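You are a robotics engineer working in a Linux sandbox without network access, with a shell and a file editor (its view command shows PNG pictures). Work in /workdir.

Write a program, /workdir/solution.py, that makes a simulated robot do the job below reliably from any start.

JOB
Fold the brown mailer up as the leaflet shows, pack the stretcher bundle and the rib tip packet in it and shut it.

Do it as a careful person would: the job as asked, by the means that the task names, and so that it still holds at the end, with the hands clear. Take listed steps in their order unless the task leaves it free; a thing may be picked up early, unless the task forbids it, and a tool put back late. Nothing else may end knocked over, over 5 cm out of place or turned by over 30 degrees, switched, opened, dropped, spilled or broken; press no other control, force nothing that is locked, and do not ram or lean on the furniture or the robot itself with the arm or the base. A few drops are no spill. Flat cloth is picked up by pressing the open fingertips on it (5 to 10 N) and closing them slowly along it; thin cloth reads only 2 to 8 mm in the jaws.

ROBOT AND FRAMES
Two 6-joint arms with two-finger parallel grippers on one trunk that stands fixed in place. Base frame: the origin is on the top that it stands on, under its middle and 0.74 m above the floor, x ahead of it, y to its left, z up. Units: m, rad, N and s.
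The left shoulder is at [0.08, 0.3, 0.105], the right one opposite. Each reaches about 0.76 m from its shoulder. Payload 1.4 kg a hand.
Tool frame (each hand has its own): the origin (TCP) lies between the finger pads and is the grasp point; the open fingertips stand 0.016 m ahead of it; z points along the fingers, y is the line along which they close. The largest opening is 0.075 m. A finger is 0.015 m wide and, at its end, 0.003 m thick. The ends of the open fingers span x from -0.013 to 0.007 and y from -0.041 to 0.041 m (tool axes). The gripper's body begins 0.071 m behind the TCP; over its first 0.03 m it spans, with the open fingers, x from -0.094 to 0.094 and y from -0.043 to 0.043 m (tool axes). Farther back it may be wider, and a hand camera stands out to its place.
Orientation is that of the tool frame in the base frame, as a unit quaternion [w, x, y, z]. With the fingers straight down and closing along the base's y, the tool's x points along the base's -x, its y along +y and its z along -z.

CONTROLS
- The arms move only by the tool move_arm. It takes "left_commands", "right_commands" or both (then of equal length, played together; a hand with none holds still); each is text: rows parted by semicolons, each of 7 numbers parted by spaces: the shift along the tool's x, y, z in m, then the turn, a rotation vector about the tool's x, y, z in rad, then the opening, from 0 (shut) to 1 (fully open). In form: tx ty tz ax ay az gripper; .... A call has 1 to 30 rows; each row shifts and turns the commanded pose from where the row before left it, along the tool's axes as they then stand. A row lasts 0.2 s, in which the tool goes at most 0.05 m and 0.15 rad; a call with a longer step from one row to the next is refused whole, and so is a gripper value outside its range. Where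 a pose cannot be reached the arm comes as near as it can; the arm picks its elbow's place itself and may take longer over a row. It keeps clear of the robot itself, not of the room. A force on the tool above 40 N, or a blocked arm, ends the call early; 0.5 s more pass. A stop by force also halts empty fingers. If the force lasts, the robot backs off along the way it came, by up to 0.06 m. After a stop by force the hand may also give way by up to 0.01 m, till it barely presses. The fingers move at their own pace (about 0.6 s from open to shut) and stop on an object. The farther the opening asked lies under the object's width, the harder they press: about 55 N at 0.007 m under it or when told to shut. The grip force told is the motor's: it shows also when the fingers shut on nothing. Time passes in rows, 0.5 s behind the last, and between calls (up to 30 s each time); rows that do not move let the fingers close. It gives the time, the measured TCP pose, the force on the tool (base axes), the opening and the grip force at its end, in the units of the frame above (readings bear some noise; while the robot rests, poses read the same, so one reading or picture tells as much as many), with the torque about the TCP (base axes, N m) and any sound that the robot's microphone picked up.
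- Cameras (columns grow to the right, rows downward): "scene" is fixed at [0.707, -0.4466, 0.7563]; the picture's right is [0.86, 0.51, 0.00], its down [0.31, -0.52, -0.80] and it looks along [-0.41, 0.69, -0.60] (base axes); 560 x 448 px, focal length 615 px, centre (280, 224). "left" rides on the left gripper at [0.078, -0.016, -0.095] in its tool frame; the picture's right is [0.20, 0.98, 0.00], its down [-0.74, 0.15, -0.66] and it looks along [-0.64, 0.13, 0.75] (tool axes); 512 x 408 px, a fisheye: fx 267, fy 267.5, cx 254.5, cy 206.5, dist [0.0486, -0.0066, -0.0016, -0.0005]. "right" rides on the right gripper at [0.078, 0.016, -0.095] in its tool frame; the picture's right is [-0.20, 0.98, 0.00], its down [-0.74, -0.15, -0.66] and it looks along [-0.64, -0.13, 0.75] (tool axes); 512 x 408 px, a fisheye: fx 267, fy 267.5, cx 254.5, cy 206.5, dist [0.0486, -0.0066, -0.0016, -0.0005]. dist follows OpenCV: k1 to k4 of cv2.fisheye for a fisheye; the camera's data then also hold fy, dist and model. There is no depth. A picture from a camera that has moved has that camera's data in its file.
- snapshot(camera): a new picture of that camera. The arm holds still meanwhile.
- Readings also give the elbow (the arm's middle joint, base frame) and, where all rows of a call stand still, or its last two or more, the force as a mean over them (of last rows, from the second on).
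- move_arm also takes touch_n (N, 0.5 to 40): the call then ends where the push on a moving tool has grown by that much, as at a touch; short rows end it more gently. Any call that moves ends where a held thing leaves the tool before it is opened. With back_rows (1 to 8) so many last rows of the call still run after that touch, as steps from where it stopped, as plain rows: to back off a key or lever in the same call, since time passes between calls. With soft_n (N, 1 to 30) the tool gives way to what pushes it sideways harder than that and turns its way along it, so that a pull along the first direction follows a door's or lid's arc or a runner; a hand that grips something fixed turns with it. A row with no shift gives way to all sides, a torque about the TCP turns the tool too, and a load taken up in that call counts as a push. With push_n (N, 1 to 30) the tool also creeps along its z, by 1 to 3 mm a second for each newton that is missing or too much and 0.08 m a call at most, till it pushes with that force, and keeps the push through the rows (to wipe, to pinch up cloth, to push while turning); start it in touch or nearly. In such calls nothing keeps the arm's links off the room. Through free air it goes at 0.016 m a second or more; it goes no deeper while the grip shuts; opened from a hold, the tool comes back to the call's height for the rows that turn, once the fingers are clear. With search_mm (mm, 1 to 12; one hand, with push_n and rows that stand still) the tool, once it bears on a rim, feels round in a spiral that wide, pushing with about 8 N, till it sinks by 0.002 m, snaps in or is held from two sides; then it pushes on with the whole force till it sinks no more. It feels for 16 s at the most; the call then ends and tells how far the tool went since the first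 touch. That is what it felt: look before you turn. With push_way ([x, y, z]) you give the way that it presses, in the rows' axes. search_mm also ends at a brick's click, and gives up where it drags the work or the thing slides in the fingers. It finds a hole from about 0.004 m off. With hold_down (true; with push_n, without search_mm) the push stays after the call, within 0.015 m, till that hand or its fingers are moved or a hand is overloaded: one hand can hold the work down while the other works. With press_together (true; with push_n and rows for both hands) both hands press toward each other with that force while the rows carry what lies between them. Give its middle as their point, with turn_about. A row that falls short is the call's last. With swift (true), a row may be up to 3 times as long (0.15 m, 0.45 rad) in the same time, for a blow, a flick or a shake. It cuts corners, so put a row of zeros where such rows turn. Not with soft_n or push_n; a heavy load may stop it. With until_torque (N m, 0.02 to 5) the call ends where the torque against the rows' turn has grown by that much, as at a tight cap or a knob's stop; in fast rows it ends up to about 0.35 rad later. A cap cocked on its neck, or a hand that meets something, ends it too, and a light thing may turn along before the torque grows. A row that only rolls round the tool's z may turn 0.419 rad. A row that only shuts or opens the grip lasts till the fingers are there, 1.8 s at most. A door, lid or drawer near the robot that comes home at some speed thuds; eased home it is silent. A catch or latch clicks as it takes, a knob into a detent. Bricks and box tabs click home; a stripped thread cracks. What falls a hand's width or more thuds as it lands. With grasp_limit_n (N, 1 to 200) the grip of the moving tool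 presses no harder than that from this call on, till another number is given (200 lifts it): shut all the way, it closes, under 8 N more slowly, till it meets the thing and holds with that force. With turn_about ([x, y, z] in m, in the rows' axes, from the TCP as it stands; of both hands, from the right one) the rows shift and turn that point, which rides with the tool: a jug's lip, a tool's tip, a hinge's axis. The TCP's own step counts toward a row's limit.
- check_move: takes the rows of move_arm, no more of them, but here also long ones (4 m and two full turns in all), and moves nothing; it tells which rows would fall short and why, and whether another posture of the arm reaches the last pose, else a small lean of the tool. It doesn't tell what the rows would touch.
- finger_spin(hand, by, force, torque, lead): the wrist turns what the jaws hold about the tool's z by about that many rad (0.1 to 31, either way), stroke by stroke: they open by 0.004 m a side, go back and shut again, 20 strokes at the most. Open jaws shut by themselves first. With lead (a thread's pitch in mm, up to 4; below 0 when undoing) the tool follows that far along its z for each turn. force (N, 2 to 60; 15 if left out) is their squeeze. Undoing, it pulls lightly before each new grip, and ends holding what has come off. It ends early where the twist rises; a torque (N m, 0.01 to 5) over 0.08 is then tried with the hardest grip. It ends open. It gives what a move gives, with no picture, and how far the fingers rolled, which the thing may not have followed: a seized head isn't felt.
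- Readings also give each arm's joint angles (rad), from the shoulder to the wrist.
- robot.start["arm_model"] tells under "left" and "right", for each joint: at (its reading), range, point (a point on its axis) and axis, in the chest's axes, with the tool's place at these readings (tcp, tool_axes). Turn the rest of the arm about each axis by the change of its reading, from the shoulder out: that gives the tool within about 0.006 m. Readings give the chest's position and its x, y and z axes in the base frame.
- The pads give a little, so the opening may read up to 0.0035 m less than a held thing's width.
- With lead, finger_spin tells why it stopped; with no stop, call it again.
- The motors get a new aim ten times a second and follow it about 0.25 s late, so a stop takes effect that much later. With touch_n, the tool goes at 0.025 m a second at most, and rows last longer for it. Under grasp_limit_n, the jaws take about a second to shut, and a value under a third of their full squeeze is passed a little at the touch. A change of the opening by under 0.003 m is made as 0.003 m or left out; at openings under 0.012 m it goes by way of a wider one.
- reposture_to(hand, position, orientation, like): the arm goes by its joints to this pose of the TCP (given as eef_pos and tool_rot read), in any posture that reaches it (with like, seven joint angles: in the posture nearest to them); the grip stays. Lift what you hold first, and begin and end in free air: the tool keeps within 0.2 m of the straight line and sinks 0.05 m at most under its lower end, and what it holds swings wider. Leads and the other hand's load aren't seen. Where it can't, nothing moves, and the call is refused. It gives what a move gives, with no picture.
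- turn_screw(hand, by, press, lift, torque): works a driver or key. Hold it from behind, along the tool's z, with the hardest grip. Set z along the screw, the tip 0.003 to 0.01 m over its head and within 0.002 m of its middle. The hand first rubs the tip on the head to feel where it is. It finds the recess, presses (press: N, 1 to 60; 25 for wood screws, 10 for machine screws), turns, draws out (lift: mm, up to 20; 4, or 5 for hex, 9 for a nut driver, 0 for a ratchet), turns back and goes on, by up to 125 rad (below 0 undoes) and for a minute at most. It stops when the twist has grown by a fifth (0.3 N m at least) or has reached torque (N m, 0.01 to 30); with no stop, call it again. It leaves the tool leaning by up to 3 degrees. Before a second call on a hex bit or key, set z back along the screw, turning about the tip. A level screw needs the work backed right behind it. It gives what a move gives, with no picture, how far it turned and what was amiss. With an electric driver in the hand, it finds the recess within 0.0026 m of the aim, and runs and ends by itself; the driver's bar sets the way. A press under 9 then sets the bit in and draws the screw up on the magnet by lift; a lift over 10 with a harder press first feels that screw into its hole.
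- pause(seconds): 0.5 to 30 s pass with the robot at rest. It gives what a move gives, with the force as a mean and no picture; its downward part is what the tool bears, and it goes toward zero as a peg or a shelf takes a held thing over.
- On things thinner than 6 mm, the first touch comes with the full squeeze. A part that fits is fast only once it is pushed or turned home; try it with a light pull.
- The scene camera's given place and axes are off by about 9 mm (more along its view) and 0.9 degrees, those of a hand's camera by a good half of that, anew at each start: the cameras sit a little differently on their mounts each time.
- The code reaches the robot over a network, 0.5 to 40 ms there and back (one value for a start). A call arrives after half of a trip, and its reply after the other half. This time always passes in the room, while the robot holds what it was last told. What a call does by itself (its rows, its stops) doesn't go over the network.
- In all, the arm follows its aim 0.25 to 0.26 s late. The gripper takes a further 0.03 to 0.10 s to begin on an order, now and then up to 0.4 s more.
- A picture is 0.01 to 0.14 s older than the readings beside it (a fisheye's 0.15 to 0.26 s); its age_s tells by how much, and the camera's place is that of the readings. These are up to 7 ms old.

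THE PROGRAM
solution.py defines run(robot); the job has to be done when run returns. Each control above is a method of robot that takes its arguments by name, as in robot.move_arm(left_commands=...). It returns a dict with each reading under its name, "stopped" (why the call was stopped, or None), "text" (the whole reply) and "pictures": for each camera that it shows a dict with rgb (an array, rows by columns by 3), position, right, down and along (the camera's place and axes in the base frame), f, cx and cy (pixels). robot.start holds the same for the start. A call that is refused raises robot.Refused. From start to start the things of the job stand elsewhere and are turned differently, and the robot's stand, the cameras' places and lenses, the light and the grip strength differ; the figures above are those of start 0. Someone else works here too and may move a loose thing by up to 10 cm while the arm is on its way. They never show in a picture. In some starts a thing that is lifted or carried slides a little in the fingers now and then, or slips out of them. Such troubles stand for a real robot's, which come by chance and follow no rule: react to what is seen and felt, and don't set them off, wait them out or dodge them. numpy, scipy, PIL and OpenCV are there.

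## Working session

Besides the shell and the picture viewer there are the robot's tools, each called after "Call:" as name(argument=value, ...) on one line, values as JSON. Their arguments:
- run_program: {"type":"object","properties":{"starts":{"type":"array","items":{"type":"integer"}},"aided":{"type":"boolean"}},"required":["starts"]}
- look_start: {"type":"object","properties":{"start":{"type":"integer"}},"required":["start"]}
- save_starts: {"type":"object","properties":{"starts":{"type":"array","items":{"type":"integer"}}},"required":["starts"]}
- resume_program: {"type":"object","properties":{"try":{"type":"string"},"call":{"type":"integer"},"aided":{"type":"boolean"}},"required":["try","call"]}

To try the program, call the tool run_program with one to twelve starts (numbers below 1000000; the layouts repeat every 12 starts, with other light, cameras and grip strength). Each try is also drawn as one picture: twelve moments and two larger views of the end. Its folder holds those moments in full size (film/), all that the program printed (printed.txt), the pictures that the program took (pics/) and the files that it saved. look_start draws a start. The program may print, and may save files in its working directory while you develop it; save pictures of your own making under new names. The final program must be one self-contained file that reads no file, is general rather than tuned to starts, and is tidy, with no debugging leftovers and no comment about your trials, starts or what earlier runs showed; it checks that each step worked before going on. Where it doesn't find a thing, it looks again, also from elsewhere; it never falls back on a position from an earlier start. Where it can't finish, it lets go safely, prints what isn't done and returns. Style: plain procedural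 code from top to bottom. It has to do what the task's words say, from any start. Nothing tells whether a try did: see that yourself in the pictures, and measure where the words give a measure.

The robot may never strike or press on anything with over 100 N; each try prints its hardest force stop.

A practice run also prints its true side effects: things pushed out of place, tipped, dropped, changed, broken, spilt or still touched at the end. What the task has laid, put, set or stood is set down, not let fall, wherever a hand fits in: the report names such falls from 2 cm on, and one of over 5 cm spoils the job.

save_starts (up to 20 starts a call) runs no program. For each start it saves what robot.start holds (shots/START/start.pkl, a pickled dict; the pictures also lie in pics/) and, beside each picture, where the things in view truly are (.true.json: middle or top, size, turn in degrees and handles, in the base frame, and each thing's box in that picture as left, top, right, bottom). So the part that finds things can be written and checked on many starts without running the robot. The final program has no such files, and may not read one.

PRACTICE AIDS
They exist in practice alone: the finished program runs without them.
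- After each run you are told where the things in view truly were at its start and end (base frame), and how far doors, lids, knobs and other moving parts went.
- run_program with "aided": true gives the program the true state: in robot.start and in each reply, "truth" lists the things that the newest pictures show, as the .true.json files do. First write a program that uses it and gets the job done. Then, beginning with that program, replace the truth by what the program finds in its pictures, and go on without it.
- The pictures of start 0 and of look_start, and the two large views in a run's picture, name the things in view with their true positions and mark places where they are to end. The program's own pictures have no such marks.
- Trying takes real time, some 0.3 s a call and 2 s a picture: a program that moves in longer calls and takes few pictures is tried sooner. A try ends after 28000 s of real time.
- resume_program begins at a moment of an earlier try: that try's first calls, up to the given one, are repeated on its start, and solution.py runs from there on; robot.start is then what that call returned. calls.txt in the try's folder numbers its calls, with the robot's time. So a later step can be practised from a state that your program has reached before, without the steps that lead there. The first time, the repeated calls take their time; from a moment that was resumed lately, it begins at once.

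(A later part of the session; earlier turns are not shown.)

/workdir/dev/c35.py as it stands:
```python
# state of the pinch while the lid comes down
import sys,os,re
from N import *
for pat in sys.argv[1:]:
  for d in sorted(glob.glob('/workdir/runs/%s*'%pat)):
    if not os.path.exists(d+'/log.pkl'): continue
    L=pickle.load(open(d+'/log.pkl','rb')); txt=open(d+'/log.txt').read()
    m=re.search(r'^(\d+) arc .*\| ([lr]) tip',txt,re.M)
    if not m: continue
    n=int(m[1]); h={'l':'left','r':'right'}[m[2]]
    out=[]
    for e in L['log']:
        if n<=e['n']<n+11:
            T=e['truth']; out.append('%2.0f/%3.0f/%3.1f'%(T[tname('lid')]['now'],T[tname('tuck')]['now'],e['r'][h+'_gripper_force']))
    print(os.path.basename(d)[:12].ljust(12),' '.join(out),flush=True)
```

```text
truly, at the end (base frame, m): brown mailer middle [0.268, 0.014, 0.002], turned 81.0 degrees; stretcher bundle middle [0.29, 0.019, 0.012], turned -97.0 degrees; rib tip packet middle [0.247, 0.044, 0.013], turned -99.0 degrees; goods board middle [0.17, 0.551, 0.005], turned 91.0 degrees; brown mailer right wall top middle [0.283, 0.111, 0.065], turned to 82.3 degrees (shut 90.0, open 0.0); brown mailer right outer wall middle [0.283, 0.114, 0.033], turned to 89.6 degrees (shut 90.0, open 0.0); brown mailer right inner wall middle [0.282, 0.107, 0.034], turned to 96.9 degrees (shut 90.0, open 0.0); brown mailer right lid wing middle [0.28, 0.103, 0.039], turned to 89.1 degrees (shut 90.0, open 0.0)
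truly, parts that move: brown mailer right front ear turns from 90 (shut) to 0 (open) degrees: -0 at the start, -27.8 to 172 on the way, 89.5 at the end; brown mailer right wall top turns from 90 (shut) to 0 (open) degrees: 0 at the start, 0 to 99.4 on the way, 82.3 at the end; brown mailer right outer wall turns from 90 (shut) to 0 (open) degrees: -0 at the start, -0.6 to 90.4 on the way, 89.6 at the end; brown mailer right inner wall turns from 90 (shut) to 0 (open) degrees: 0 at the start, 0 to 104 on the way, 96.9 at the end; brown mailer right back ear turns from 90 (shut) to 0 (open) degrees: 0 at the start, -3.6 to 172 on the way, 89.5 at the end; brown mailer front wall turns from 90 (shut) to 0 (open) degrees: 0 at the start, -2.3 to 148.2 on the way, 89.3 at the end; brown mailer back wall turns from 90 (shut) to 0 (open) degrees: -0 at the start, -0.3 to 143.8 on the way, 91.1 at the end; brown mailer right lid wing turns from 90 (shut) to 0 (open) degrees: 0 at the start, 0 to 172 on the way, 89.1 at the end
all done 381 []

start 254: the program ran to its end; ended at 910 s after 386 calls; force stops 0; side effects: none; picture: runs/110_start254/film.png
truly, at the start (base frame, m): brown mailer middle [0.21, 0.158, 0.002], turned 59.0 degrees; stretcher bundle middle [0.123, 0.602, 0.018], turned 104.0 degrees; brown mailer inside top [0.206, 0.161, 0.003], turned 59.0 degrees; rib tip packet middle [0.154, 0.462, 0.019], turned 15.0 degrees; brown mailer right inner wall middle [0.314, 0.331, 0.002], turned to 0.0 degrees (shut 90.0, open 0.0); brown mailer right front ear middle [0.344, 0.219, 0.002], turned to -0.0 degrees (shut 90.0, open 0.0); brown mailer right wall top middle [0.296, 0.302, 0.002], turned to 0.0 degrees (shut 90.0, open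 0.0); brown mailer right outer wall middle [0.278, 0.272, 0.002], turned to -0.0 degrees (shut 90.0, open 0.0); brown mailer right back ear middle [0.2, 0.306, 0.002], turned to 0.0 degrees (shut 90.0, open 0.0); brown mailer front wall middle [0.283, 0.114, 0.002], turned to 0.0 degrees (shut 90.0, open 0.0); brown mailer back wall middle [0.136, 0.203, 0.002], turned to -0.0 degrees (shut 90.0, open 0.0); brown mailer right lid wing middle [0.123, 0.343, 0.002], turned to 0.0 degrees (shut 90.0, open 0.0); brown mailer left front ear middle [0.219, 0.011, 0.002], turned to -0.0 degrees (shut 90.0, open 0.0); brown mailer lid middle [0.065, 0.246, 0.002], turned to -0.0 degrees (shut 90.0, open 0.0); brown mailer left outer wall middle [0.141, 0.045, 0.002], turned to -0.0 degrees (shut 90.0, open 0.0); goods board middle [0.133, 0.558, 0.005], turned 12.0 degrees
truly, at the end (base frame, m): brown mailer middle [0.289, 0.018, 0.002], turned 89.0 degrees; stretcher bundle middle [0.307, 0.022, 0.012], turned -91.0 degrees; rib tip packet middle [0.262, 0.042, 0.013], turned -95.0 degrees; goods board middle [0.133, 0.558, 0.005], turned 12.0 degrees; brown mailer right wall top middle [0.291, 0.116, 0.065], turned to 81.0 degrees (shut 90.0, open 0.0); brown mailer right outer wall middle [0.291, 0.119, 0.033], turned to 89.6 degrees (shut 90.0, open 0.0); brown mailer right inner wall middle [0.291, 0.112, 0.035], turned to 98.3 degrees (shut 90.0, open 0.0); brown mailer right lid wing middle [0.29, 0.108, 0.039], turned to 89.1 degrees (shut 90.0, open 0.0)
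truly, parts that move: brown mailer right inner wall turns from 90 (shut) to 0 (open) degrees: 0 at the start, 0 to 110.6 on the way, 98.3 at the end; brown mailer right front ear turns from 90 (shut) to 0 (open) degrees: -0 at the start, -27.8 to 172 on the way, 89.5 at the end; brown mailer right wall top turns from 90 (shut) to 0 (open) degrees: 0 at the start, 0 to 99.2 on the way, 81 at the end; brown mailer right outer wall turns from 90 (shut) to 0 (open) degrees: -0 at the start, -0.3 to 90.4 on the way, 89.6 at the end; brown mailer right back ear turns from 90 (shut) to 0 (open) degrees: 0 at the start, -1.3 to 172 on the way, 89.5 at the end; brown mailer front wall turns from 90 (shut) to 0 (open) degrees: 0 at the start, -2.5 to 148 on the way, 89.2 at the end; brown mailer back wall turns from 90 (shut) to 0 (open) degrees: -0 at the start, -0.1 to 143 on the way, 91.1 at the end; brown mailer right lid wing turns from 90 (shut) to 0 (open) degrees: 0 at the start, 0 to 172 on the way, 89.1 at the end
all done 386 []

start 256: the program ran to its end; ended at 906 s after 380 calls; force stops 0; side effects: none; picture: runs/110_start256/film.png
truly, at the start (base frame, m): brown mailer middle [0.231, 0.214, 0.002], turned 75.0 degrees; stretcher bundle middle [0.092, 0.596, 0.018], turned 126.0 degrees; brown mailer inside top [0.227, 0.215, 0.003], turned 75.0 degrees; rib tip packet middle [0.172, 0.478, 0.019], turned 37.0 degrees; brown mailer right front ear middle [0.344, 0.31, 0.002], turned to -0.0 degrees (shut 90.0, open 0.0); brown mailer front wall middle [0.314, 0.192, 0.002], turned to 0.0 degrees (shut 90.0, open 0.0); brown mailer right outer wall middle [0.265, 0.342, 0.002], turned to -0.0 degrees (shut 90.0, open 0.0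); brown mailer right wall top middle [0.274, 0.376, 0.002], turned to 0.0 degrees (shut 90.0, open 0.0); brown mailer right inner wall middle [0.283, 0.409, 0.002], turned to 0.0 degrees (shut 90.0, open 0.0); brown mailer right back ear middle [0.181, 0.353, 0.002], turned to 0.0 degrees (shut 90.0, open 0.0); brown mailer left front ear middle [0.281, 0.075, 0.002], turned to -0.0 degrees (shut 90.0, open 0.0); brown mailer back wall middle [0.148, 0.236, 0.002], turned to -0.0 degrees (shut 90.0, open 0.0); brown mailer left outer wall middle [0.197, 0.086, 0.002], turned to -0.0 degrees (shut 90.0, open 0.0); brown mailer right lid wing middle [0.096, 0.366, 0.002], turned to 0.0 degrees (shut 90.0, open 0.0); brown mailer left wall top middle [0.188, 0.052, 0.002], turned to 0.0 degrees (shut 90.0, open 0.0); brown mailer left back ear middle [0.119, 0.118, 0.002], turned to 0.0 degrees (shut 90.0, open 0.0)
truly, at the end (base frame, m): brown mailer middle [0.29, 0.029, 0.002], turned 89.0 degrees; stretcher bundle middle [0.312, 0.034, 0.012], turned -92.0 degrees; rib tip packet middle [0.265, 0.049, 0.013], turned -92.0 degrees; goods board middle [0.117, 0.559, 0.005], turned 34.0 degrees; brown mailer right wall top middle [0.292, 0.127, 0.065], turned to 83.9 degrees (shut 90.0, open 0.0); brown mailer right outer wall middle [0.292, 0.13, 0.033], turned to 89.6 degrees (shut 90.0, open 0.0); brown mailer right inner wall middle [0.292, 0.123, 0.034], turned to 95.4 degrees (shut 90.0, open 0.0); brown mailer right lid wing middle [0.291, 0.119, 0.039], turned to 89.1 degrees (shut 90.0, open 0.0)
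truly, parts that move: brown mailer right front ear turns from 90 (shut) to 0 (open) degrees: -0 at the start, -27.5 to 172 on the way, 89.5 at the end; brown mailer front wall turns from 90 (shut) to 0 (open) degrees: 0 at the start, -3 to 147.8 on the way, 89.2 at the end; brown mailer right outer wall turns from 90 (shut) to 0 (open) degrees: -0 at the start, -0.9 to 90.4 on the way, 89.6 at the end; brown mailer right wall top turns from 90 (shut) to 0 (open) degrees: 0 at the start, 0 to 99.5 on the way, 83.9 at the end; brown mailer right inner wall turns from 90 (shut) to 0 (open) degrees: 0 at the start, 0 to 105.8 on the way, 95.4 at the end; brown mailer right back ear turns from 90 (shut) to 0 (open) degrees: 0 at the start, -2.7 to 172 on the way, 89.5 at the end; brown mailer left front ear turns from 90 (shut) to 0 (open) degrees: -0 at the start, -27.5 to 172 on the way, 89.5 at the end; brown mailer back wall turns from 90 (shut) to 0 (open) degrees: -0 at the start, -0.4 to 143.5 on the way, 91.2 at the end
all done 380 []

start 258: the program ran to its end; ended at 904 s after 372 calls; force stops 0; side effects: none; picture: runs/110_start258/film.png
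truly, at the start (base frame, m): brown mailer middle [0.213, 0.127, 0.002], turned 96.0 degrees; stretcher bundle middle [0.155, 0.599, 0.018], turned 43.0 degrees; brown mailer inside top [0.209, 0.126, 0.003], turned 96.0 degrees; rib tip packet middle [0.048, 0.504, 0.019], turned -46.0 degrees; brown mailer right front ear middle [0.284, 0.257, 0.002], turned to -0.0 degrees (shut 90.0, open 0.0); brown mailer front wall middle [0.298, 0.136, 0.002], turned to 0.0 degrees (shut 90.0, open 0.0); brown mailer right outer wall middle [0.199, 0.258, 0.002], turned to -0.0 degrees (shut 90.0, open 0.0); brown mailer right wall top middle [0.195, 0.293, 0.002], turned to 0.0 degrees (shut 90.0, open 0.0); brown mailer right inner wall middle [0.191, 0.327, 0.002], turned to 0.0 degrees (shut 90.0, open 0.0); brown mailer left inner wall middle [0.235, -0.074, 0.002], turned to 0.0 degrees (shut 90.0, open 0.0); brown mailer right back ear middle [0.116, 0.238, 0.002], turned to 0.0 degrees (shut 90.0, open 0.0); brown mailer left front ear middle [0.31, 0.015, 0.002], turned to -0.0 degrees (shut 90.0, open 0.0); brown mailer left wall top middle [0.232, -0.04, 0.002], turned to 0.0 degrees (shut 90.0, open 0.0); brown mailer back wall middle [0.128, 0.117, 0.002], turned to -0.0 degrees (shut 90.0, open 0.0); brown mailer left outer wall middle [0.228, -0.005, 0.002], turned to -0.0 degrees (shut 90.0, open 0.0); brown mailer right lid wing middle [0.032, 0.22, 0.002], turned to 0.0 degrees (shut 90.0, open 0.0)
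truly, at the end (base frame, m): brown mailer middle [0.284, 0.031, 0.002], turned 90.0 degrees; stretcher bundle middle [0.304, 0.032, 0.012], turned -91.0 degrees; rib tip packet middle [0.258, 0.054, 0.013], turned 91.0 degrees; goods board middle [0.129, 0.577, 0.005], turned -49.0 degrees; brown mailer right wall top middle [0.284, 0.129, 0.065], turned to 82.5 degrees (shut 90.0, open 0.0); brown mailer right outer wall middle [0.284, 0.132, 0.033], turned to 89.6 degrees (shut 90.0, open 0.0); brown mailer right inner wall middle [0.284, 0.125, 0.034], turned to 96.8 degrees (shut 90.0, open 0.0); brown mailer right lid wing middle [0.283, 0.121, 0.039], turned to 89.1 degrees (shut 90.0, open 0.0)
truly, parts that move: brown mailer right front ear turns from 90 (shut) to 0 (open) degrees: -0 at the start, -27.8 to 172 on the way, 89.5 at the end; brown mailer front wall turns from 90 (shut) to 0 (open) degrees: 0 at the start, -3 to 148.3 on the way, 89.2 at the end; brown mailer right outer wall turns from 90 (shut) to 0 (open) degrees: -0 at the start, -0.9 to 90.4 on the way, 89.6 at the end; brown mailer right wall top turns from 90 (shut) to 0 (open) degrees: 0 at the start, -0.1 to 99.4 on the way, 82.5 at the end; brown mailer right inner wall turns from 90 (shut) to 0 (open) degrees: 0 at the start, 0 to 109.7 on the way, 96.8 at the end; brown mailer left inner wall turns from 90 (shut) to 0 (open) degrees: 0 at the start, 0 to 108.9 on the way, 96.9 at the end; brown mailer right back ear turns from 90 (shut) to 0 (open) degrees: 0 at the start, -3.2 to 172 on the way, 89.5 at the end; brown mailer left front ear turns from 90 (shut) to 0 (open) degrees: -0 at the start, -27.8 to 172 on the way, 89.5 at the end
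all done 372 []

start 260: the program ran to its end; ended at 892 s after 383 calls; force stops 0; side effects: none; picture: runs/110_start260/film.png
truly, at the start (base frame, m): brown mailer middle [0.236, 0.198, 0.002], turned 77.0 degrees; stretcher bundle middle [0.196, 0.577, 0.018], turned 160.0 degrees; brown mailer inside top [0.232, 0.199, 0.003], turned 77.0 degrees; rib tip packet middle [0.329, 0.523, 0.019], turned 71.0 degrees; goods board middle [0.238, 0.56, 0.005], turned 68.0 degrees; white tray middle [-0.145, 0.665, 0.015], turned 90.0 degrees; brown mailer right lid wing middle [0.097, 0.347, 0.002], turned to 0.0 degrees (shut 90.0, open 0.0); brown mailer right inner wall middle [0.283, 0.395, 0.002], turned to 0.0 degrees (shut 90.0, open 0.0); brown mailer right back ear middle [0.182, 0.336, 0.002], turned to 0.0 degrees (shut 90.0, open 0.0); brown mailer right wall top middle [0.275, 0.361, 0.002], turned to 0.0 degrees (shut 90.0, open 0.0); short shaft middle [0.035, 1.025, 0.097], turned 90.0 degrees; brown mailer right outer wall middle [0.267, 0.327, 0.002], turned to -0.0 degrees (shut 90.0, open 0.0); brown mailer left inner wall middle [0.19, 0.002, 0.002], turned to 0.0 degrees (shut 90.0, open 0.0); buffer spring middle [0.1, 1.025, 0.022], turned 90.0 degrees; red rosette middle [0.165, 1.025, 0.021], turned 90.0 degrees; brown mailer left front ear middle [0.29, 0.061, 0.002], turned to -0.0 degrees (shut 90.0, open 0.0)
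truly, at the end (base frame, m): brown mailer middle [0.278, 0.026, 0.002], turned 86.0 degrees; stretcher bundle middle [0.299, 0.029, 0.012], turned -93.0 degrees; rib tip packet middle [0.256, 0.048, 0.013], turned -95.0 degrees; goods board middle [0.238, 0.56, 0.005], turned 68.0 degrees; brown mailer right wall top middle [0.284, 0.123, 0.065], turned to 82.6 degrees (shut 90.0, open 0.0); brown mailer right outer wall middle [0.284, 0.126, 0.033], turned to 89.6 degrees (shut 90.0, open 0.0); brown mailer right inner wall middle [0.284, 0.119, 0.034], turned to 96.7 degrees (shut 90.0, open 0.0); brown mailer right lid wing middle [0.282, 0.115, 0.039], turned to 89.1 degrees (shut 90.0, open 0.0)
truly, parts that move: brown mailer right lid wing turns from 90 (shut) to 0 (open) degrees: 0 at the start, 0 to 172 on the way, 89.1 at the end; brown mailer right inner wall turns from 90 (shut) to 0 (open) degrees: 0 at the start, 0 to 106.7 on the way, 96.7 at the end; brown mailer right back ear turns from 90 (shut) to 0 (open) degrees: 0 at the start, -2.8 to 172 on the way, 89.5 at the end; brown mailer right wall top turns from 90 (shut) to 0 (open) degrees: 0 at the start, 0 to 99.4 on the way, 82.6 at the end; brown mailer right outer wall turns from 90 (shut) to 0 (open) degrees: -0 at the start, -0.7 to 90.4 on the way, 89.6 at the end; brown mailer left inner wall turns from 90 (shut) to 0 (open) degrees: 0 at the start, 0 to 111.3 on the way, 98.4 at the end; brown mailer left front ear turns from 90 (shut) to 0 (open) degrees: -0 at the start, -25.8 to 172 on the way, 89.5 at the end; brown mailer right front ear turns from 90 (shut) to 0 (open) degrees: -0 at the start, -25.8 to 172 on the way, 89.5 at the end
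all done 383 []

start 261: the program ran to its end; ended at 949 s after 402 calls; force stops 0; side effects: none; picture: runs/110_start261/film.png
truly, at the start (base frame, m): brown mailer middle [0.242, 0.159, 0.002], turned 69.0 degrees; stretcher bundle middle [0.211, 0.468, 0.018], turned -124.0 degrees; brown mailer inside top [0.238, 0.16, 0.003], turned 69.0 degrees; rib tip packet middle [0.296, 0.584, 0.019], turned 147.0 degrees; brown mailer right front ear middle [0.364, 0.242, 0.002], turned to -0.0 degrees (shut 90.0, open 0.0); brown mailer right wall top middle [0.302, 0.315, 0.002], turned to 0.0 degrees (shut 90.0, open 0.0); brown mailer right inner wall middle [0.314, 0.347, 0.002], turned to 0.0 degrees (shut 90.0, open 0.0); brown mailer right outer wall middle [0.289, 0.282, 0.002], turned to -0.0 degrees (shut 90.0, open 0.0); brown mailer front wall middle [0.322, 0.128, 0.002], turned to 0.0 degrees (shut 90.0, open 0.0); brown mailer right back ear middle [0.207, 0.302, 0.002], turned to 0.0 degrees (shut 90.0, open 0.0); brown mailer back wall middle [0.162, 0.189, 0.002], turned to -0.0 degrees (shut 90.0, open 0.0); goods board middle [0.238, 0.505, 0.005], turned 144.0 degrees; brown mailer right lid wing middle [0.124, 0.324, 0.002], turned to 0.0 degrees (shut 90.0, open 0.0); brown mailer left front ear middle [0.278, 0.015, 0.002], turned to -0.0 degrees (shut 90.0, open 0.0); brown mailer lid middle [0.084, 0.219, 0.002], turned to -0.0 degrees (shut 90.0, open 0.0); brown mailer left outer wall middle [0.195, 0.035, 0.002], turned to -0.0 degrees (shut 90.0, open 0.0)
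truly, at the end (base frame, m): brown mailer middle [0.295, 0.026, 0.002], turned 89.0 degrees; stretcher bundle middle [0.319, 0.023, 0.012], turned 89.0 degrees; rib tip packet middle [0.271, 0.033, 0.013], turned -93.0 degrees; goods board middle [0.238, 0.505, 0.005], turned 144.0 degrees; brown mailer right wall top middle [0.296, 0.123, 0.065], turned to 81.5 degrees (shut 90.0, open 0.0); brown mailer right outer wall middle [0.296, 0.127, 0.033], turned to 89.6 degrees (shut 90.0, open 0.0); brown mailer right inner wall middle [0.296, 0.12, 0.035], turned to 97.8 degrees (shut 90.0, open 0.0); brown mailer right lid wing middle [0.295, 0.116, 0.039], turned to 89.1 degrees (shut 90.0, open 0.0); white tray middle [-0.145, 0.565, 0.015], turned 90.0 degrees
truly, parts that move: brown mailer right front ear turns from 90 (shut) to 0 (open) degrees: -0 at the start, -27.8 to 172 on the way, 89.5 at the end; brown mailer right wall top turns from 90 (shut) to 0 (open) degrees: 0 at the start, 0 to 99.4 on the way, 81.5 at the end; brown mailer right inner wall turns from 90 (shut) to 0 (open) degrees: 0 at the start, 0 to 108.3 on the way, 97.8 at the end; brown mailer right outer wall turns from 90 (shut) to 0 (open) degrees: -0 at the start, -1 to 90.4 on the way, 89.6 at the end; brown mailer front wall turns from 90 (shut) to 0 (open) degrees: 0 at the start, -2.4 to 148.2 on the way, 89.2 at the end; brown mailer right back ear turns from 90 (shut) to 0 (open) degrees: 0 at the start, -2.7 to 172 on the way, 89.5 at the end; brown mailer back wall turns from 90 (shut) to 0 (open) degrees: -0 at the start, -0.1 to 143.6 on the way, 91.2 at the end; brown mailer right lid wing turns from 90 (shut) to 0 (open) degrees: 0 at the start, 0 to 172 on the way, 89.1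 at the end
all done 402 []
```

```bash
cd /workdir; cp dev/release_105.py solution.py; cd dev; python3 c35.py 110; python3 c36.py 110; for d in ../runs/110*; do echo $d $(grep -E "pressed|linger done" $d/log.txt | grep -oE " l=[0-9]+|err \[[^]]*\]" | tr '\n' ' '); done
```

```text
110_start223  5/ 88/0.4 10/ 99/1.0 16/100/0.9 22/102/1.2 28/104/2.0 34/111/0.2 40/112/1.8 46/120/2.9 48/120/2.2 54/120/3.1
110_start231  6/ 86/0.3  9/ 97/0.6 14/100/0.6 18/105/0.2 24/107/1.7 31/108/2.2 37/109/1.9 42/117/0.8 44/119/0.9 51/119/2.4
110_start238  5/ 89/0.4  8/104/0.2 13/105/0.4 16/112/1.3 22/114/1.8 28/114/0.9 36/115/2.4 40/125/1.3 41/124/1.8 48/125/2.0
110_start243  5/ 84/0.3  8/ 97/0.7 12/101/0.6 16/108/0.7 22/109/1.8 29/109/1.8 36/112/1.5 41/119/2.5 43/120/2.6 50/120/3.0
110_start252  6/ 80/0.8 10/ 91/0.5 16/ 92/0.8 22/ 93/2.1 29/ 95/1.9 35/100/0.8 42/101/1.9 49/106/2.7 52/106/2.8 57/105/2.2
110_start254  6/ 86/0.5 10/ 97/0.1 16/ 98/1.1 22/100/0.9 28/103/0.9 35/104/1.9 42/107/1.1 47/112/1.7 49/111/2.7 57/111/2.9
110_start256  6/ 82/0.1  9/ 98/1.0 12/102/0.8 15/109/0.9 21/111/0.7 28/112/2.1 35/113/2.1 42/117/2.1 44/118/3.0 51/119/2.3
110_start258  6/ 88/0.8 11/ 98/0.7 16/100/0.9 22/102/0.6 28/105/0.2 35/107/0.9 41/109/1.0 46/116/1.5 50/118/2.9 57/117/3.0
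110_start260  5/ 87/0.4  9/ 99/0.3 14/103/0.4 16/109/0.5 23/112/1.9 29/112/2.0 36/113/1.5 44/116/2.1 46/116/2.4 53/116/3.3
110_start261  4/ 94/0.6  5/110/2.0 10/110/0.3 15/112/0.5 20/114/1.2 27/115/1.9 35/117/1.1 40/123/1.6 43/124/2.4 50/124/3.1
110_start65   8/ 80/0.5 12/ 96/0.5 17/100/0.5 22/103/0.4 29/104/1.4 36/106/1.2 42/108/1.7 48/114/2.8 51/114/2.8 58/114/2.8
110_start97   6/ 89/0.1  9/103/0.5 12/109/0.1 14/116/0.8 18/119/1.0 26/121/1.1 33/122/1.6 39/126/2.1 45/126/2.8 50/126/3.9
110_start223  unsighted [1.5 0.1] sighted [5.2 2.7]
110_start231  unsighted [ 2.5 -2.2] sighted [7.5 0.5]
110_start238  unsighted [5.6 1.3] sighted [10.1  3.7]
110_start243  unsighted [ 3.8 -2.3] sighted [9.1 0.3]
110_start252  unsighted [ 1.9 -3.6] sighted [ 3.7 -0.8]
110_start254  unsighted [ 1.8 -1.6] sighted [5.8 1. ]
110_start256  unsighted [ 3.7 -1.8] sighted [9.6 0.8]
110_start258  unsighted [3.2 0.2] sighted [5.2 2.8]
110_start260  unsighted [ 2.3 -0.6] sighted [8.8 1.9]
110_start261  unsighted [6.3 0. ] sighted [11.6  2.5]
110_start65   unsighted [6.  0.4] sighted [5.5 3.1]
110_start97   unsighted [2.7 3.2] sighted [12.3  5.5]
[ 3.  -0.3  8.1  2.2] [1.6 1.8 2.7 1.7]
../runs/110_start223 err [ -5 -10 -4] l=91
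../runs/110_start231 err [ -7 -11 -7] l=91
../runs/110_start238 err [-6 8 -4] l=91
../runs/110_start243 err [ -6 -10 -7] l=91
../runs/110_start252 err [ -5 -10 -5] l=91
../runs/110_start254 err [ -5 -10 -5] l=91
../runs/110_start256 err [ -6 -10 -6] l=91
../runs/110_start258 err [-8 -9 -5] l=91
../runs/110_start260 err [ -4 -11 -4] l=91
../runs/110_start261 err [-6 -8 -5] l=91
../runs/110_start65 err [-7 -9 -5] l=91
../runs/110_start97 err [-6 10 -3] l=91
```

```bash
cd /workdir && ls runs | tail -15 && grep -n "386\|385\|384" runs/110_start238/calls.txt | head; cat src/80_lid.py
```

```text
107_start243
108_start243
109_start243
110_start223
110_start231
110_start238
110_start243
110_start252
110_start254
110_start256
110_start258
110_start260
110_start261
110_start65
110_start97
139:139 386.5 s move_arm
384:384 901.5 s move_arm
385:385 902.2 s move_arm
386:386 904.9 s move_arm


# ---------------------------------------------------------------- the lid

def on_lid(h, grip=None, press=0.0):
    """The aim that pinches the upright lid across its flat wing, whose rim has to stay clear of the fingers' sliders."""
    return on_box(h, (-54, -68, 124), pointing(90, 42, 180), grip, -press * Z, tip=TIP)


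def by_front_finger(h, point, opening, R, push=ZERO):
    """The aim that puts the fingertip nearer to the front wall at a point (mm)."""
    return on_box(h, point, R, opening / 75, push, tip=TIP + np.sign(R[0, 1]) * opening / 2000 * Y)


def tuck_way(h):
    """One finger pushes the tuck flap over; not far, since its spring is to hold the lid shut.

    The lid gives way to the push, so the finger goes ahead by a lead (mm)."""
    aims = []
    for angle, opening, lead in ((-30, 45, 0), (0, 45, 1), (25, 55, 8), (50, 66, 13), (75, 70, 10), (96, 70, 3),
                                 *((angle, 70, 0) for angle in range(104, 145, 8))):
        out, ahead = V(sind(angle), 0, cosd(angle)), V(cosd(angle), 0, -sind(angle))
        push = np.interp(angle, (0, 25, 75), (0, 5, 4)) * ahead
        aims.append(by_front_finger(h, V(lead - 54, -35, 169.5) + 42 * out, opening, pointing(90, 52, 0), push))
    return aims


def tuck_angle(h, p, R):
    """How far the front fingertip of a tool pose has pushed the tuck flap over, with the lid upright."""
    c, B = G.box
    x, _, z = B.T @ (p + R @ (TIP + np.sign(B[:, 0] @ R[:, 1]) * width(h) / 2 * Y) - c) - V(-0.054, 0, 0.1695)
    print('   tuck angle %.0f r %.0f' % (deg(np.arctan2(x, z)) + 3, 1000 * np.hypot(x, z)))  # dbg
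    return deg(np.arctan2(x, z)) + 3 if np.hypot(x, z) > 0.033 else 0


def wing_way(h):
    """The same for a wing, which is then pinched flat against the lid."""
    aims = []
    for angle, opening, lead in ((-28, 40, 0), (0, 40, 2), (25, 50, 10), (50, 60, 14), (75, 66, 13), (100, 62, 6),
                                 (120, 50, 0), (140, 35, 0), (160, 19, 0), (175, 0, 0)):
        out, ahead = V(sind(angle), -cosd(angle), 0), V(cosd(angle), sind(angle), 0)
        push = 12 * spring(max(angle, 0)) * ahead * [angle < 130, 1, 1]
        aims.append(by_front_finger(h, V(lead - 54, -89.4, 114) + 41 * out - 3 * ahead, opening, pointing(90, 42, 180), push))
    return aims


def lid_point(lid, y, reach):
    """A point on the lid's outside, `reach` mm from its hinge."""
    return V(-54, y, 64.5) + Ry(rad(lid)) @ V(-1.5, 0, reach)


def astride(h, lid, opening, tilt, push):
    """The aim with the rear fingertip on the lid's outside and the other one beyond the tuck flap's crease."""
    R = Ry(rad(tilt)) @ pointing(90, 47, 0)
    return on_box(h, lid_point(lid, -15, 63), R, opening / 75, -push * Z, tip=TIP - np.sign(R[0, 1]) * opening / 2000 * Y)


def lid_place(h, heading, y=0.0):
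    return placed(h, min(0.27, G.edge - 0.055), y, heading)


def fold_tuck(h):
    g = OTHER[h]
    work = [(g, holding(g)), (g, on_lid(g)), (g, backed(on_lid(g), 0.085)), *((h, aim) for aim in tuck_way(h)[::4])]
    set_down_at(g, find_place(lid_place(h, -15), work))
    take(g, lambda: on_lid(g, 0.9), distance=0.085)
    G.holder = g
    go(g, on_lid(g, press=8))
    st('lid held', g)
    swing(h, shifted(tuck_way(h)[0], 0.055 * Z))
    sight(h)
    way = tuck_way(h)
    go(h, way[0], step=0.02)
    go(h, *way[1:4], step=0.01)
    st('tuck', h)
    folded = follow(h, way[4:], lambda p, R: tuck_angle(h, p, R) > 112)
    go(h, *(aim._replace(force=ZERO) for aim in (way[6], way[4], way[3], way[2], backed(way[2], 0.02))), step=0.015)
    G.folds['tuck'] = 60
    park(h)
    leave(g, 0.085)
    if not folded:
        raise Failed('the finger did not get round with the tuck flap')
    expect({'tuck': 60})


def fold_wing(h):
    g = OTHER[h]
    work = [(g, holding(g)), (h, beside(h, wing_way(h)[0], 45, 5)), *((h, aim) for aim in wing_way(h)[::3])]
    hold_at(g, find_place(lid_place(h, 20), work))
    swing(h, beside(h, wing_way(h)[0], 45, 5))
    sight(h)
    way = wing_way(h)
    go(h, way[0], step=0.02)
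    st('behind', h)
    go(h, *way[1:7], step=0.01)
    st('wing', h)
    go(h, *way[7:], step=0.006)
    st('flat', h)
    pinched = width(h)
    go(h, *(aim._replace(force=aim.force / 4) for aim in way[-2:3:-1]), beside(h, way[4]._replace(force=ZERO), 45, 5), step=0.015)
    G.folds[h + ' wing'] = 89
    park(h)
    if not 0.005 < pinched < 0.012:
        raise Failed('the fingers have missed the wing')
    expect({h + ' wing': 89})


def on_tuck(h, lid, tuck, opening, radius=43, lead=0):
    """The aim with one fingertip on the tuck flap and the other one behind the lid; with a lead it pushes the lid too."""
    L, R = Ry(rad(lid)), Ry(rad(lid + tuck))
    point = lid_point(lid, -15, 105) + (1.5 + lead) * L @ X + R @ V(-2, 0, radius)
    push = np.interp(tuck, (65, 110), (0, 3)) * R @ X + (lead > 0) * L @ V(1 + spring(lid) / 0.063, 0, -1.5)
    return by_front_finger(h, point, opening, Ry(rad(lid - 31)) @ pointing(90, 47, 0), push)


def lowering(h, lids, deepest=115):
    """The tuck flap goes ever deeper between the fingers as the lid comes down, which keeps the mailer on the table."""
    return [on_tuck(h, lid, np.interp(lid, (5, 52), (92, deepest)), 52 if lid < 40 else 49, lead=6) for lid in lids]


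def lid_angle(h, p, R):
    """How far round the lid's hinge the rear fingertip of a tool pose is."""
    c, B = G.box
    x, _, z = B.T @ (p + R @ (TIP - np.sign(B[:, 0] @ R[:, 1]) * width(h) / 2 * Y) - c) - V(-0.054, 0, 0.0645)
    print('   lid angle %.0f r %.0f' % (deg(np.arctan2(x, z)) + 1.5, 1000 * np.hypot(x, z)))  # dbg
    return deg(np.arctan2(x, z)) + 1.5


def allow_for_sliding(lid):
    """Look whether the mailer has slid under the hand on its lid; as that hides much of it, only a clear shift counts."""
    box = G.box
    G.folds.update(lid=lid, tuck=110)
    if not observe('lid', 'tuck') or not 0.01 < gap_between(box, G.box)[0] < 0.05:
        G.box = box


def jam(h):
    """1 if the hand is too far back, so that the tuck flap wedges it; -1 if its rear finger stands on the flap; else 0."""
    p, R = tool(h)
    behind, _, below = G.box[1].T @ (G.aim[h].p - p)
    return (lid_angle(h, p, R) < 38) * (-1 if below < -0.016 else int(behind > 0.0085))


def lower_lid(h):
    """Take lid and tuck flap between the fingertips, bend the flap in and bring its end down behind the front wall."""
    def is_in(p, R):
        return lid_angle(h, p, R) > 67

    swing(h, shifted(on_tuck(h, G.folds['lid'], 50, 60, 47), 0.03 * Z))
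    height = tool(h)[0][2]
    sight(h, 'tuck')
    p, R = tool(h)          # that picture tells little about the hand's height, so the calibration's is kept
    set_offset(h, G.offset[h] + ik(h, V(*p[:2], height + 0.0025), R) - ik(h, p, R))
    G.box = G.box[0] + G.lid_shift * G.box[1] @ X, G.box[1]
    lids = np.linspace(G.folds['lid'], np.clip(G.folds['lid'], 4, 34), 4)
    go(h, *(on_tuck(h, *step) for step in zip(lids, (50, 65, 80, 92), (60, 60, 60, 56), (47, 47, 46, 44))), step=0.008)
    st('arc', h)
    if follow(h, lowering(h, np.arange(lids[-1] + 4, 45, 6)), lambda p, R: jam(h), limit=2):
        G.lid_shift += 0.006 * jam(h)
    else:
        allow_for_sliding(42)
        for deepest in (115, 123, 130):
            if G.box[0][0] > G.edge - 0.025:
                break
            if follow(h, lowering(h, (46, 52, 58, 62, 65, 65), deepest), is_in):
                return
            allow_for_sliding(62)
            if is_in(*tool(h)):
                return
    opened = Aim(*tool(h), 70 / 75)
    go(h, opened, opened, shifted(opened, 0.09 * Z), step=0.012)
    G.folds.update(lid=np.clip(G.folds['lid'], 0, 30), tuck=60, back=90)
    park(h)
    raise Failed('the lid did not come down')


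def check_shut():
    """A lid that has sprung up may have nearly the outline of a shut one, so both are fitted."""
    G.folds.update(lid=90, tuck=90)
    shut = find_mailer('lid')
    if G.folds['lid'] >= 74:
        G.folds.update(lid=52, tuck=58)
        sprung = observe('lid', 'tuck')
        if not (sprung and G.folds['lid'] < 65 and sprung.support > shut.support):
            G.box = levelled(shut.box)
            G.folds.update(lid=shut.folds['lid'], tuck=90)
            return
    G.folds['tuck'] = 60
    raise Failed('the lid does not stay shut')


def tuck_in(h):
    """Bring the lid down and push it on with the rear finger, while the other one lets go of the tuck flap."""
    lower_lid(h)
    way = ((70, 49, 29, 5), (72, 50, 20, 6), (74, 58, 10, 6), (78, 66, 0, 7), (85, 70, 0, 8), (91, 70, 0, 10), (91, 70, 0, 14), (91, 70, 0, 18))
    follow(h, [astride(h, *step) for step in way], lambda p, R: lid_angle(h, p, R) > 99)
    go(h, *(astride(h, lid, 70, 0, 0) for lid in (88, 70, 45)), shifted(astride(h, 45, 70, 0, 0), 0.08 * Z), step=0.012)
    G.folds.update(lid=20, tuck=60)         # the way home has to pass a lid that sprang open, too
    park(h)


def press_lid(h):
    """Press the lid flush, since the finger that leaves the tuck flap may have drawn it up a little."""
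    def on_top(z, push=0):
        return on_box(h, (28, -15, z), pointing(90, 47, 0), 0.0, -push * Z, tip=TIP)

    swing(h, on_top(135))
    go(h, on_top(80), on_top(72, 3), on_top(66, 8), *[on_top(66, 13)] * 3, step=0.008)
    st('pressed', h)
    go(h, on_top(66, 8), on_top(68), on_top(135), step=0.012)
    park(h)
    G.reply = G.robot.pause(seconds=3)


def shut_lid(h):
    g = OTHER[h]
    if G.folds['lid'] < 25:         # farther down, the lid keeps the other hand from the front wall
        work = [(g, holding(g)), (h, on_tuck(h, 0, 50, 60)), (h, *lowering(h, [65])), (h, astride(h, 91, 70, 0, 0))]
        set_down_at(g, find_place(lid_place(h, -2, 0.035), work))
    if G.folds['lid'] < 65:
        tuck_in(h)
        check_shut()
    press_lid(h)
    check_shut()
```

```bash
cd /workdir && cat src/85_steps.py src/90_run.py; cat dev/release.py
```

```text
# ---------------------------------------------------------------- the job

def let_go():
    """Put back what is carried, release the mailer and park both hands."""
    for h in sorted(SIDE, key=lambda h: h == G.holder):
        try:
            G.aim[h] = Aim(*tool(h))
            if G.carried and G.carried[0] == h and is_held(*G.carried[:2]):
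                swing(h, shifted(G.carried[2], 0.085 * Z), 0.09)
                go(h, G.carried[2], step=0.015)
                set_grip(h, (width(h) + 0.02) / 0.075)
            if np.linalg.norm(G.aim[h].p - parked(h).p) > 0.03:
                leave(h)
            anchor(h, parked(h))
        except (Failed, G.robot.Refused) as trouble:
            print('The %s hand could not draw back: %s' % (h, trouble))
    G.holder = G.carried = None


def find_mailer(*names):
    """Find the mailer and some of its folds with the scene camera, or else with the hands' cameras."""
    found = observe(*names)
    for (x, heading), h in itertools.product(((0.3, 100), (0.38, 120)), SIDE):
        if not found:
            swing(h, shifted(Aim(*for_hand(h, V(x, -0.3, 0.14), downward(heading, 25)), 1.0), G.box[0] * Y))
            found = locate(h, names, False)
            park(h)
    if not found:
        raise Failed('the mailer is nowhere to be seen')
    return found


def steps():
    """The steps in the leaflet's order: what each is for, its function and argument, and the folds that it moves."""
    h, g = G.first, OTHER[G.first]
    found = [('the front wall', fold_front, (), ['front']), ('the back wall', fold_back, (), ['back'])]
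    for k in (h, g):
        found += [('the %s ears' % k, fold_ears, [k], ['back', k + ' front ear', k + ' back ear']),
                  ('the %s flap' % k, lift_flap, [k], [k + ' front ear', k + ' back ear', k + ' outer']),
                  ('the %s side wall' % k, lock_side, [k], ['back', k + ' outer', k + ' top', k + ' inner'])]
    found += [('the %s good' % which, pack_good, (), []) for which in ('first', 'second')]
    found += [('the tuck flap', fold_tuck, [h], ['tuck'])]
    found += [('the %s wing' % k, fold_wing, [k], [k + ' wing']) for k in (g, h)]
    return found + [('the lid', shut_lid, [h], ['lid', 'tuck'])]


def attempt(what, step, arguments, names):
    for left in range(3, -1, -1):
        try:
            return step(*arguments)
        except (Failed, G.robot.Refused) as trouble:
            print('Trouble with %s: %s.' % (what, trouble))
            st('FAILED', *SIDE)
            if not left:
                raise
        let_go()
        find_mailer(*names)


def run(robot):
    undone = ['the mailer']
    try:
        wake(robot)
        calibrate()
        find_goods()
        undone = [step[0] for step in steps()]
        for step in steps():
            attempt(*step)
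            undone.pop(0)
        print('The mailer is folded, packed and shut.')
    except Exception as trouble:
        print('Stopped, since %s. Not done: %s.' % (trouble, ', '.join(undone)))
        let_go()
"""final build: src without the practice lines"""
import glob,re,subprocess
parts=[]
for f in sorted(glob.glob('/workdir/src/[1-9]*.py')):
    lines=[l for l in open(f).read().split('\n') if not re.match(r"\s*st\(",l) and not l.endswith('# dbg')]
    parts.append('\n'.join(lines).strip('\n'))
s='\n\n\n'.join(parts)+'\n'
assert not re.search(r"\bD\.|dbg|\bst\(|\bsave\(",s)
open('/workdir/solution.py','w').write(s); compile(s,'s','exec'); print(len(s.split('\n')),'lines')
```

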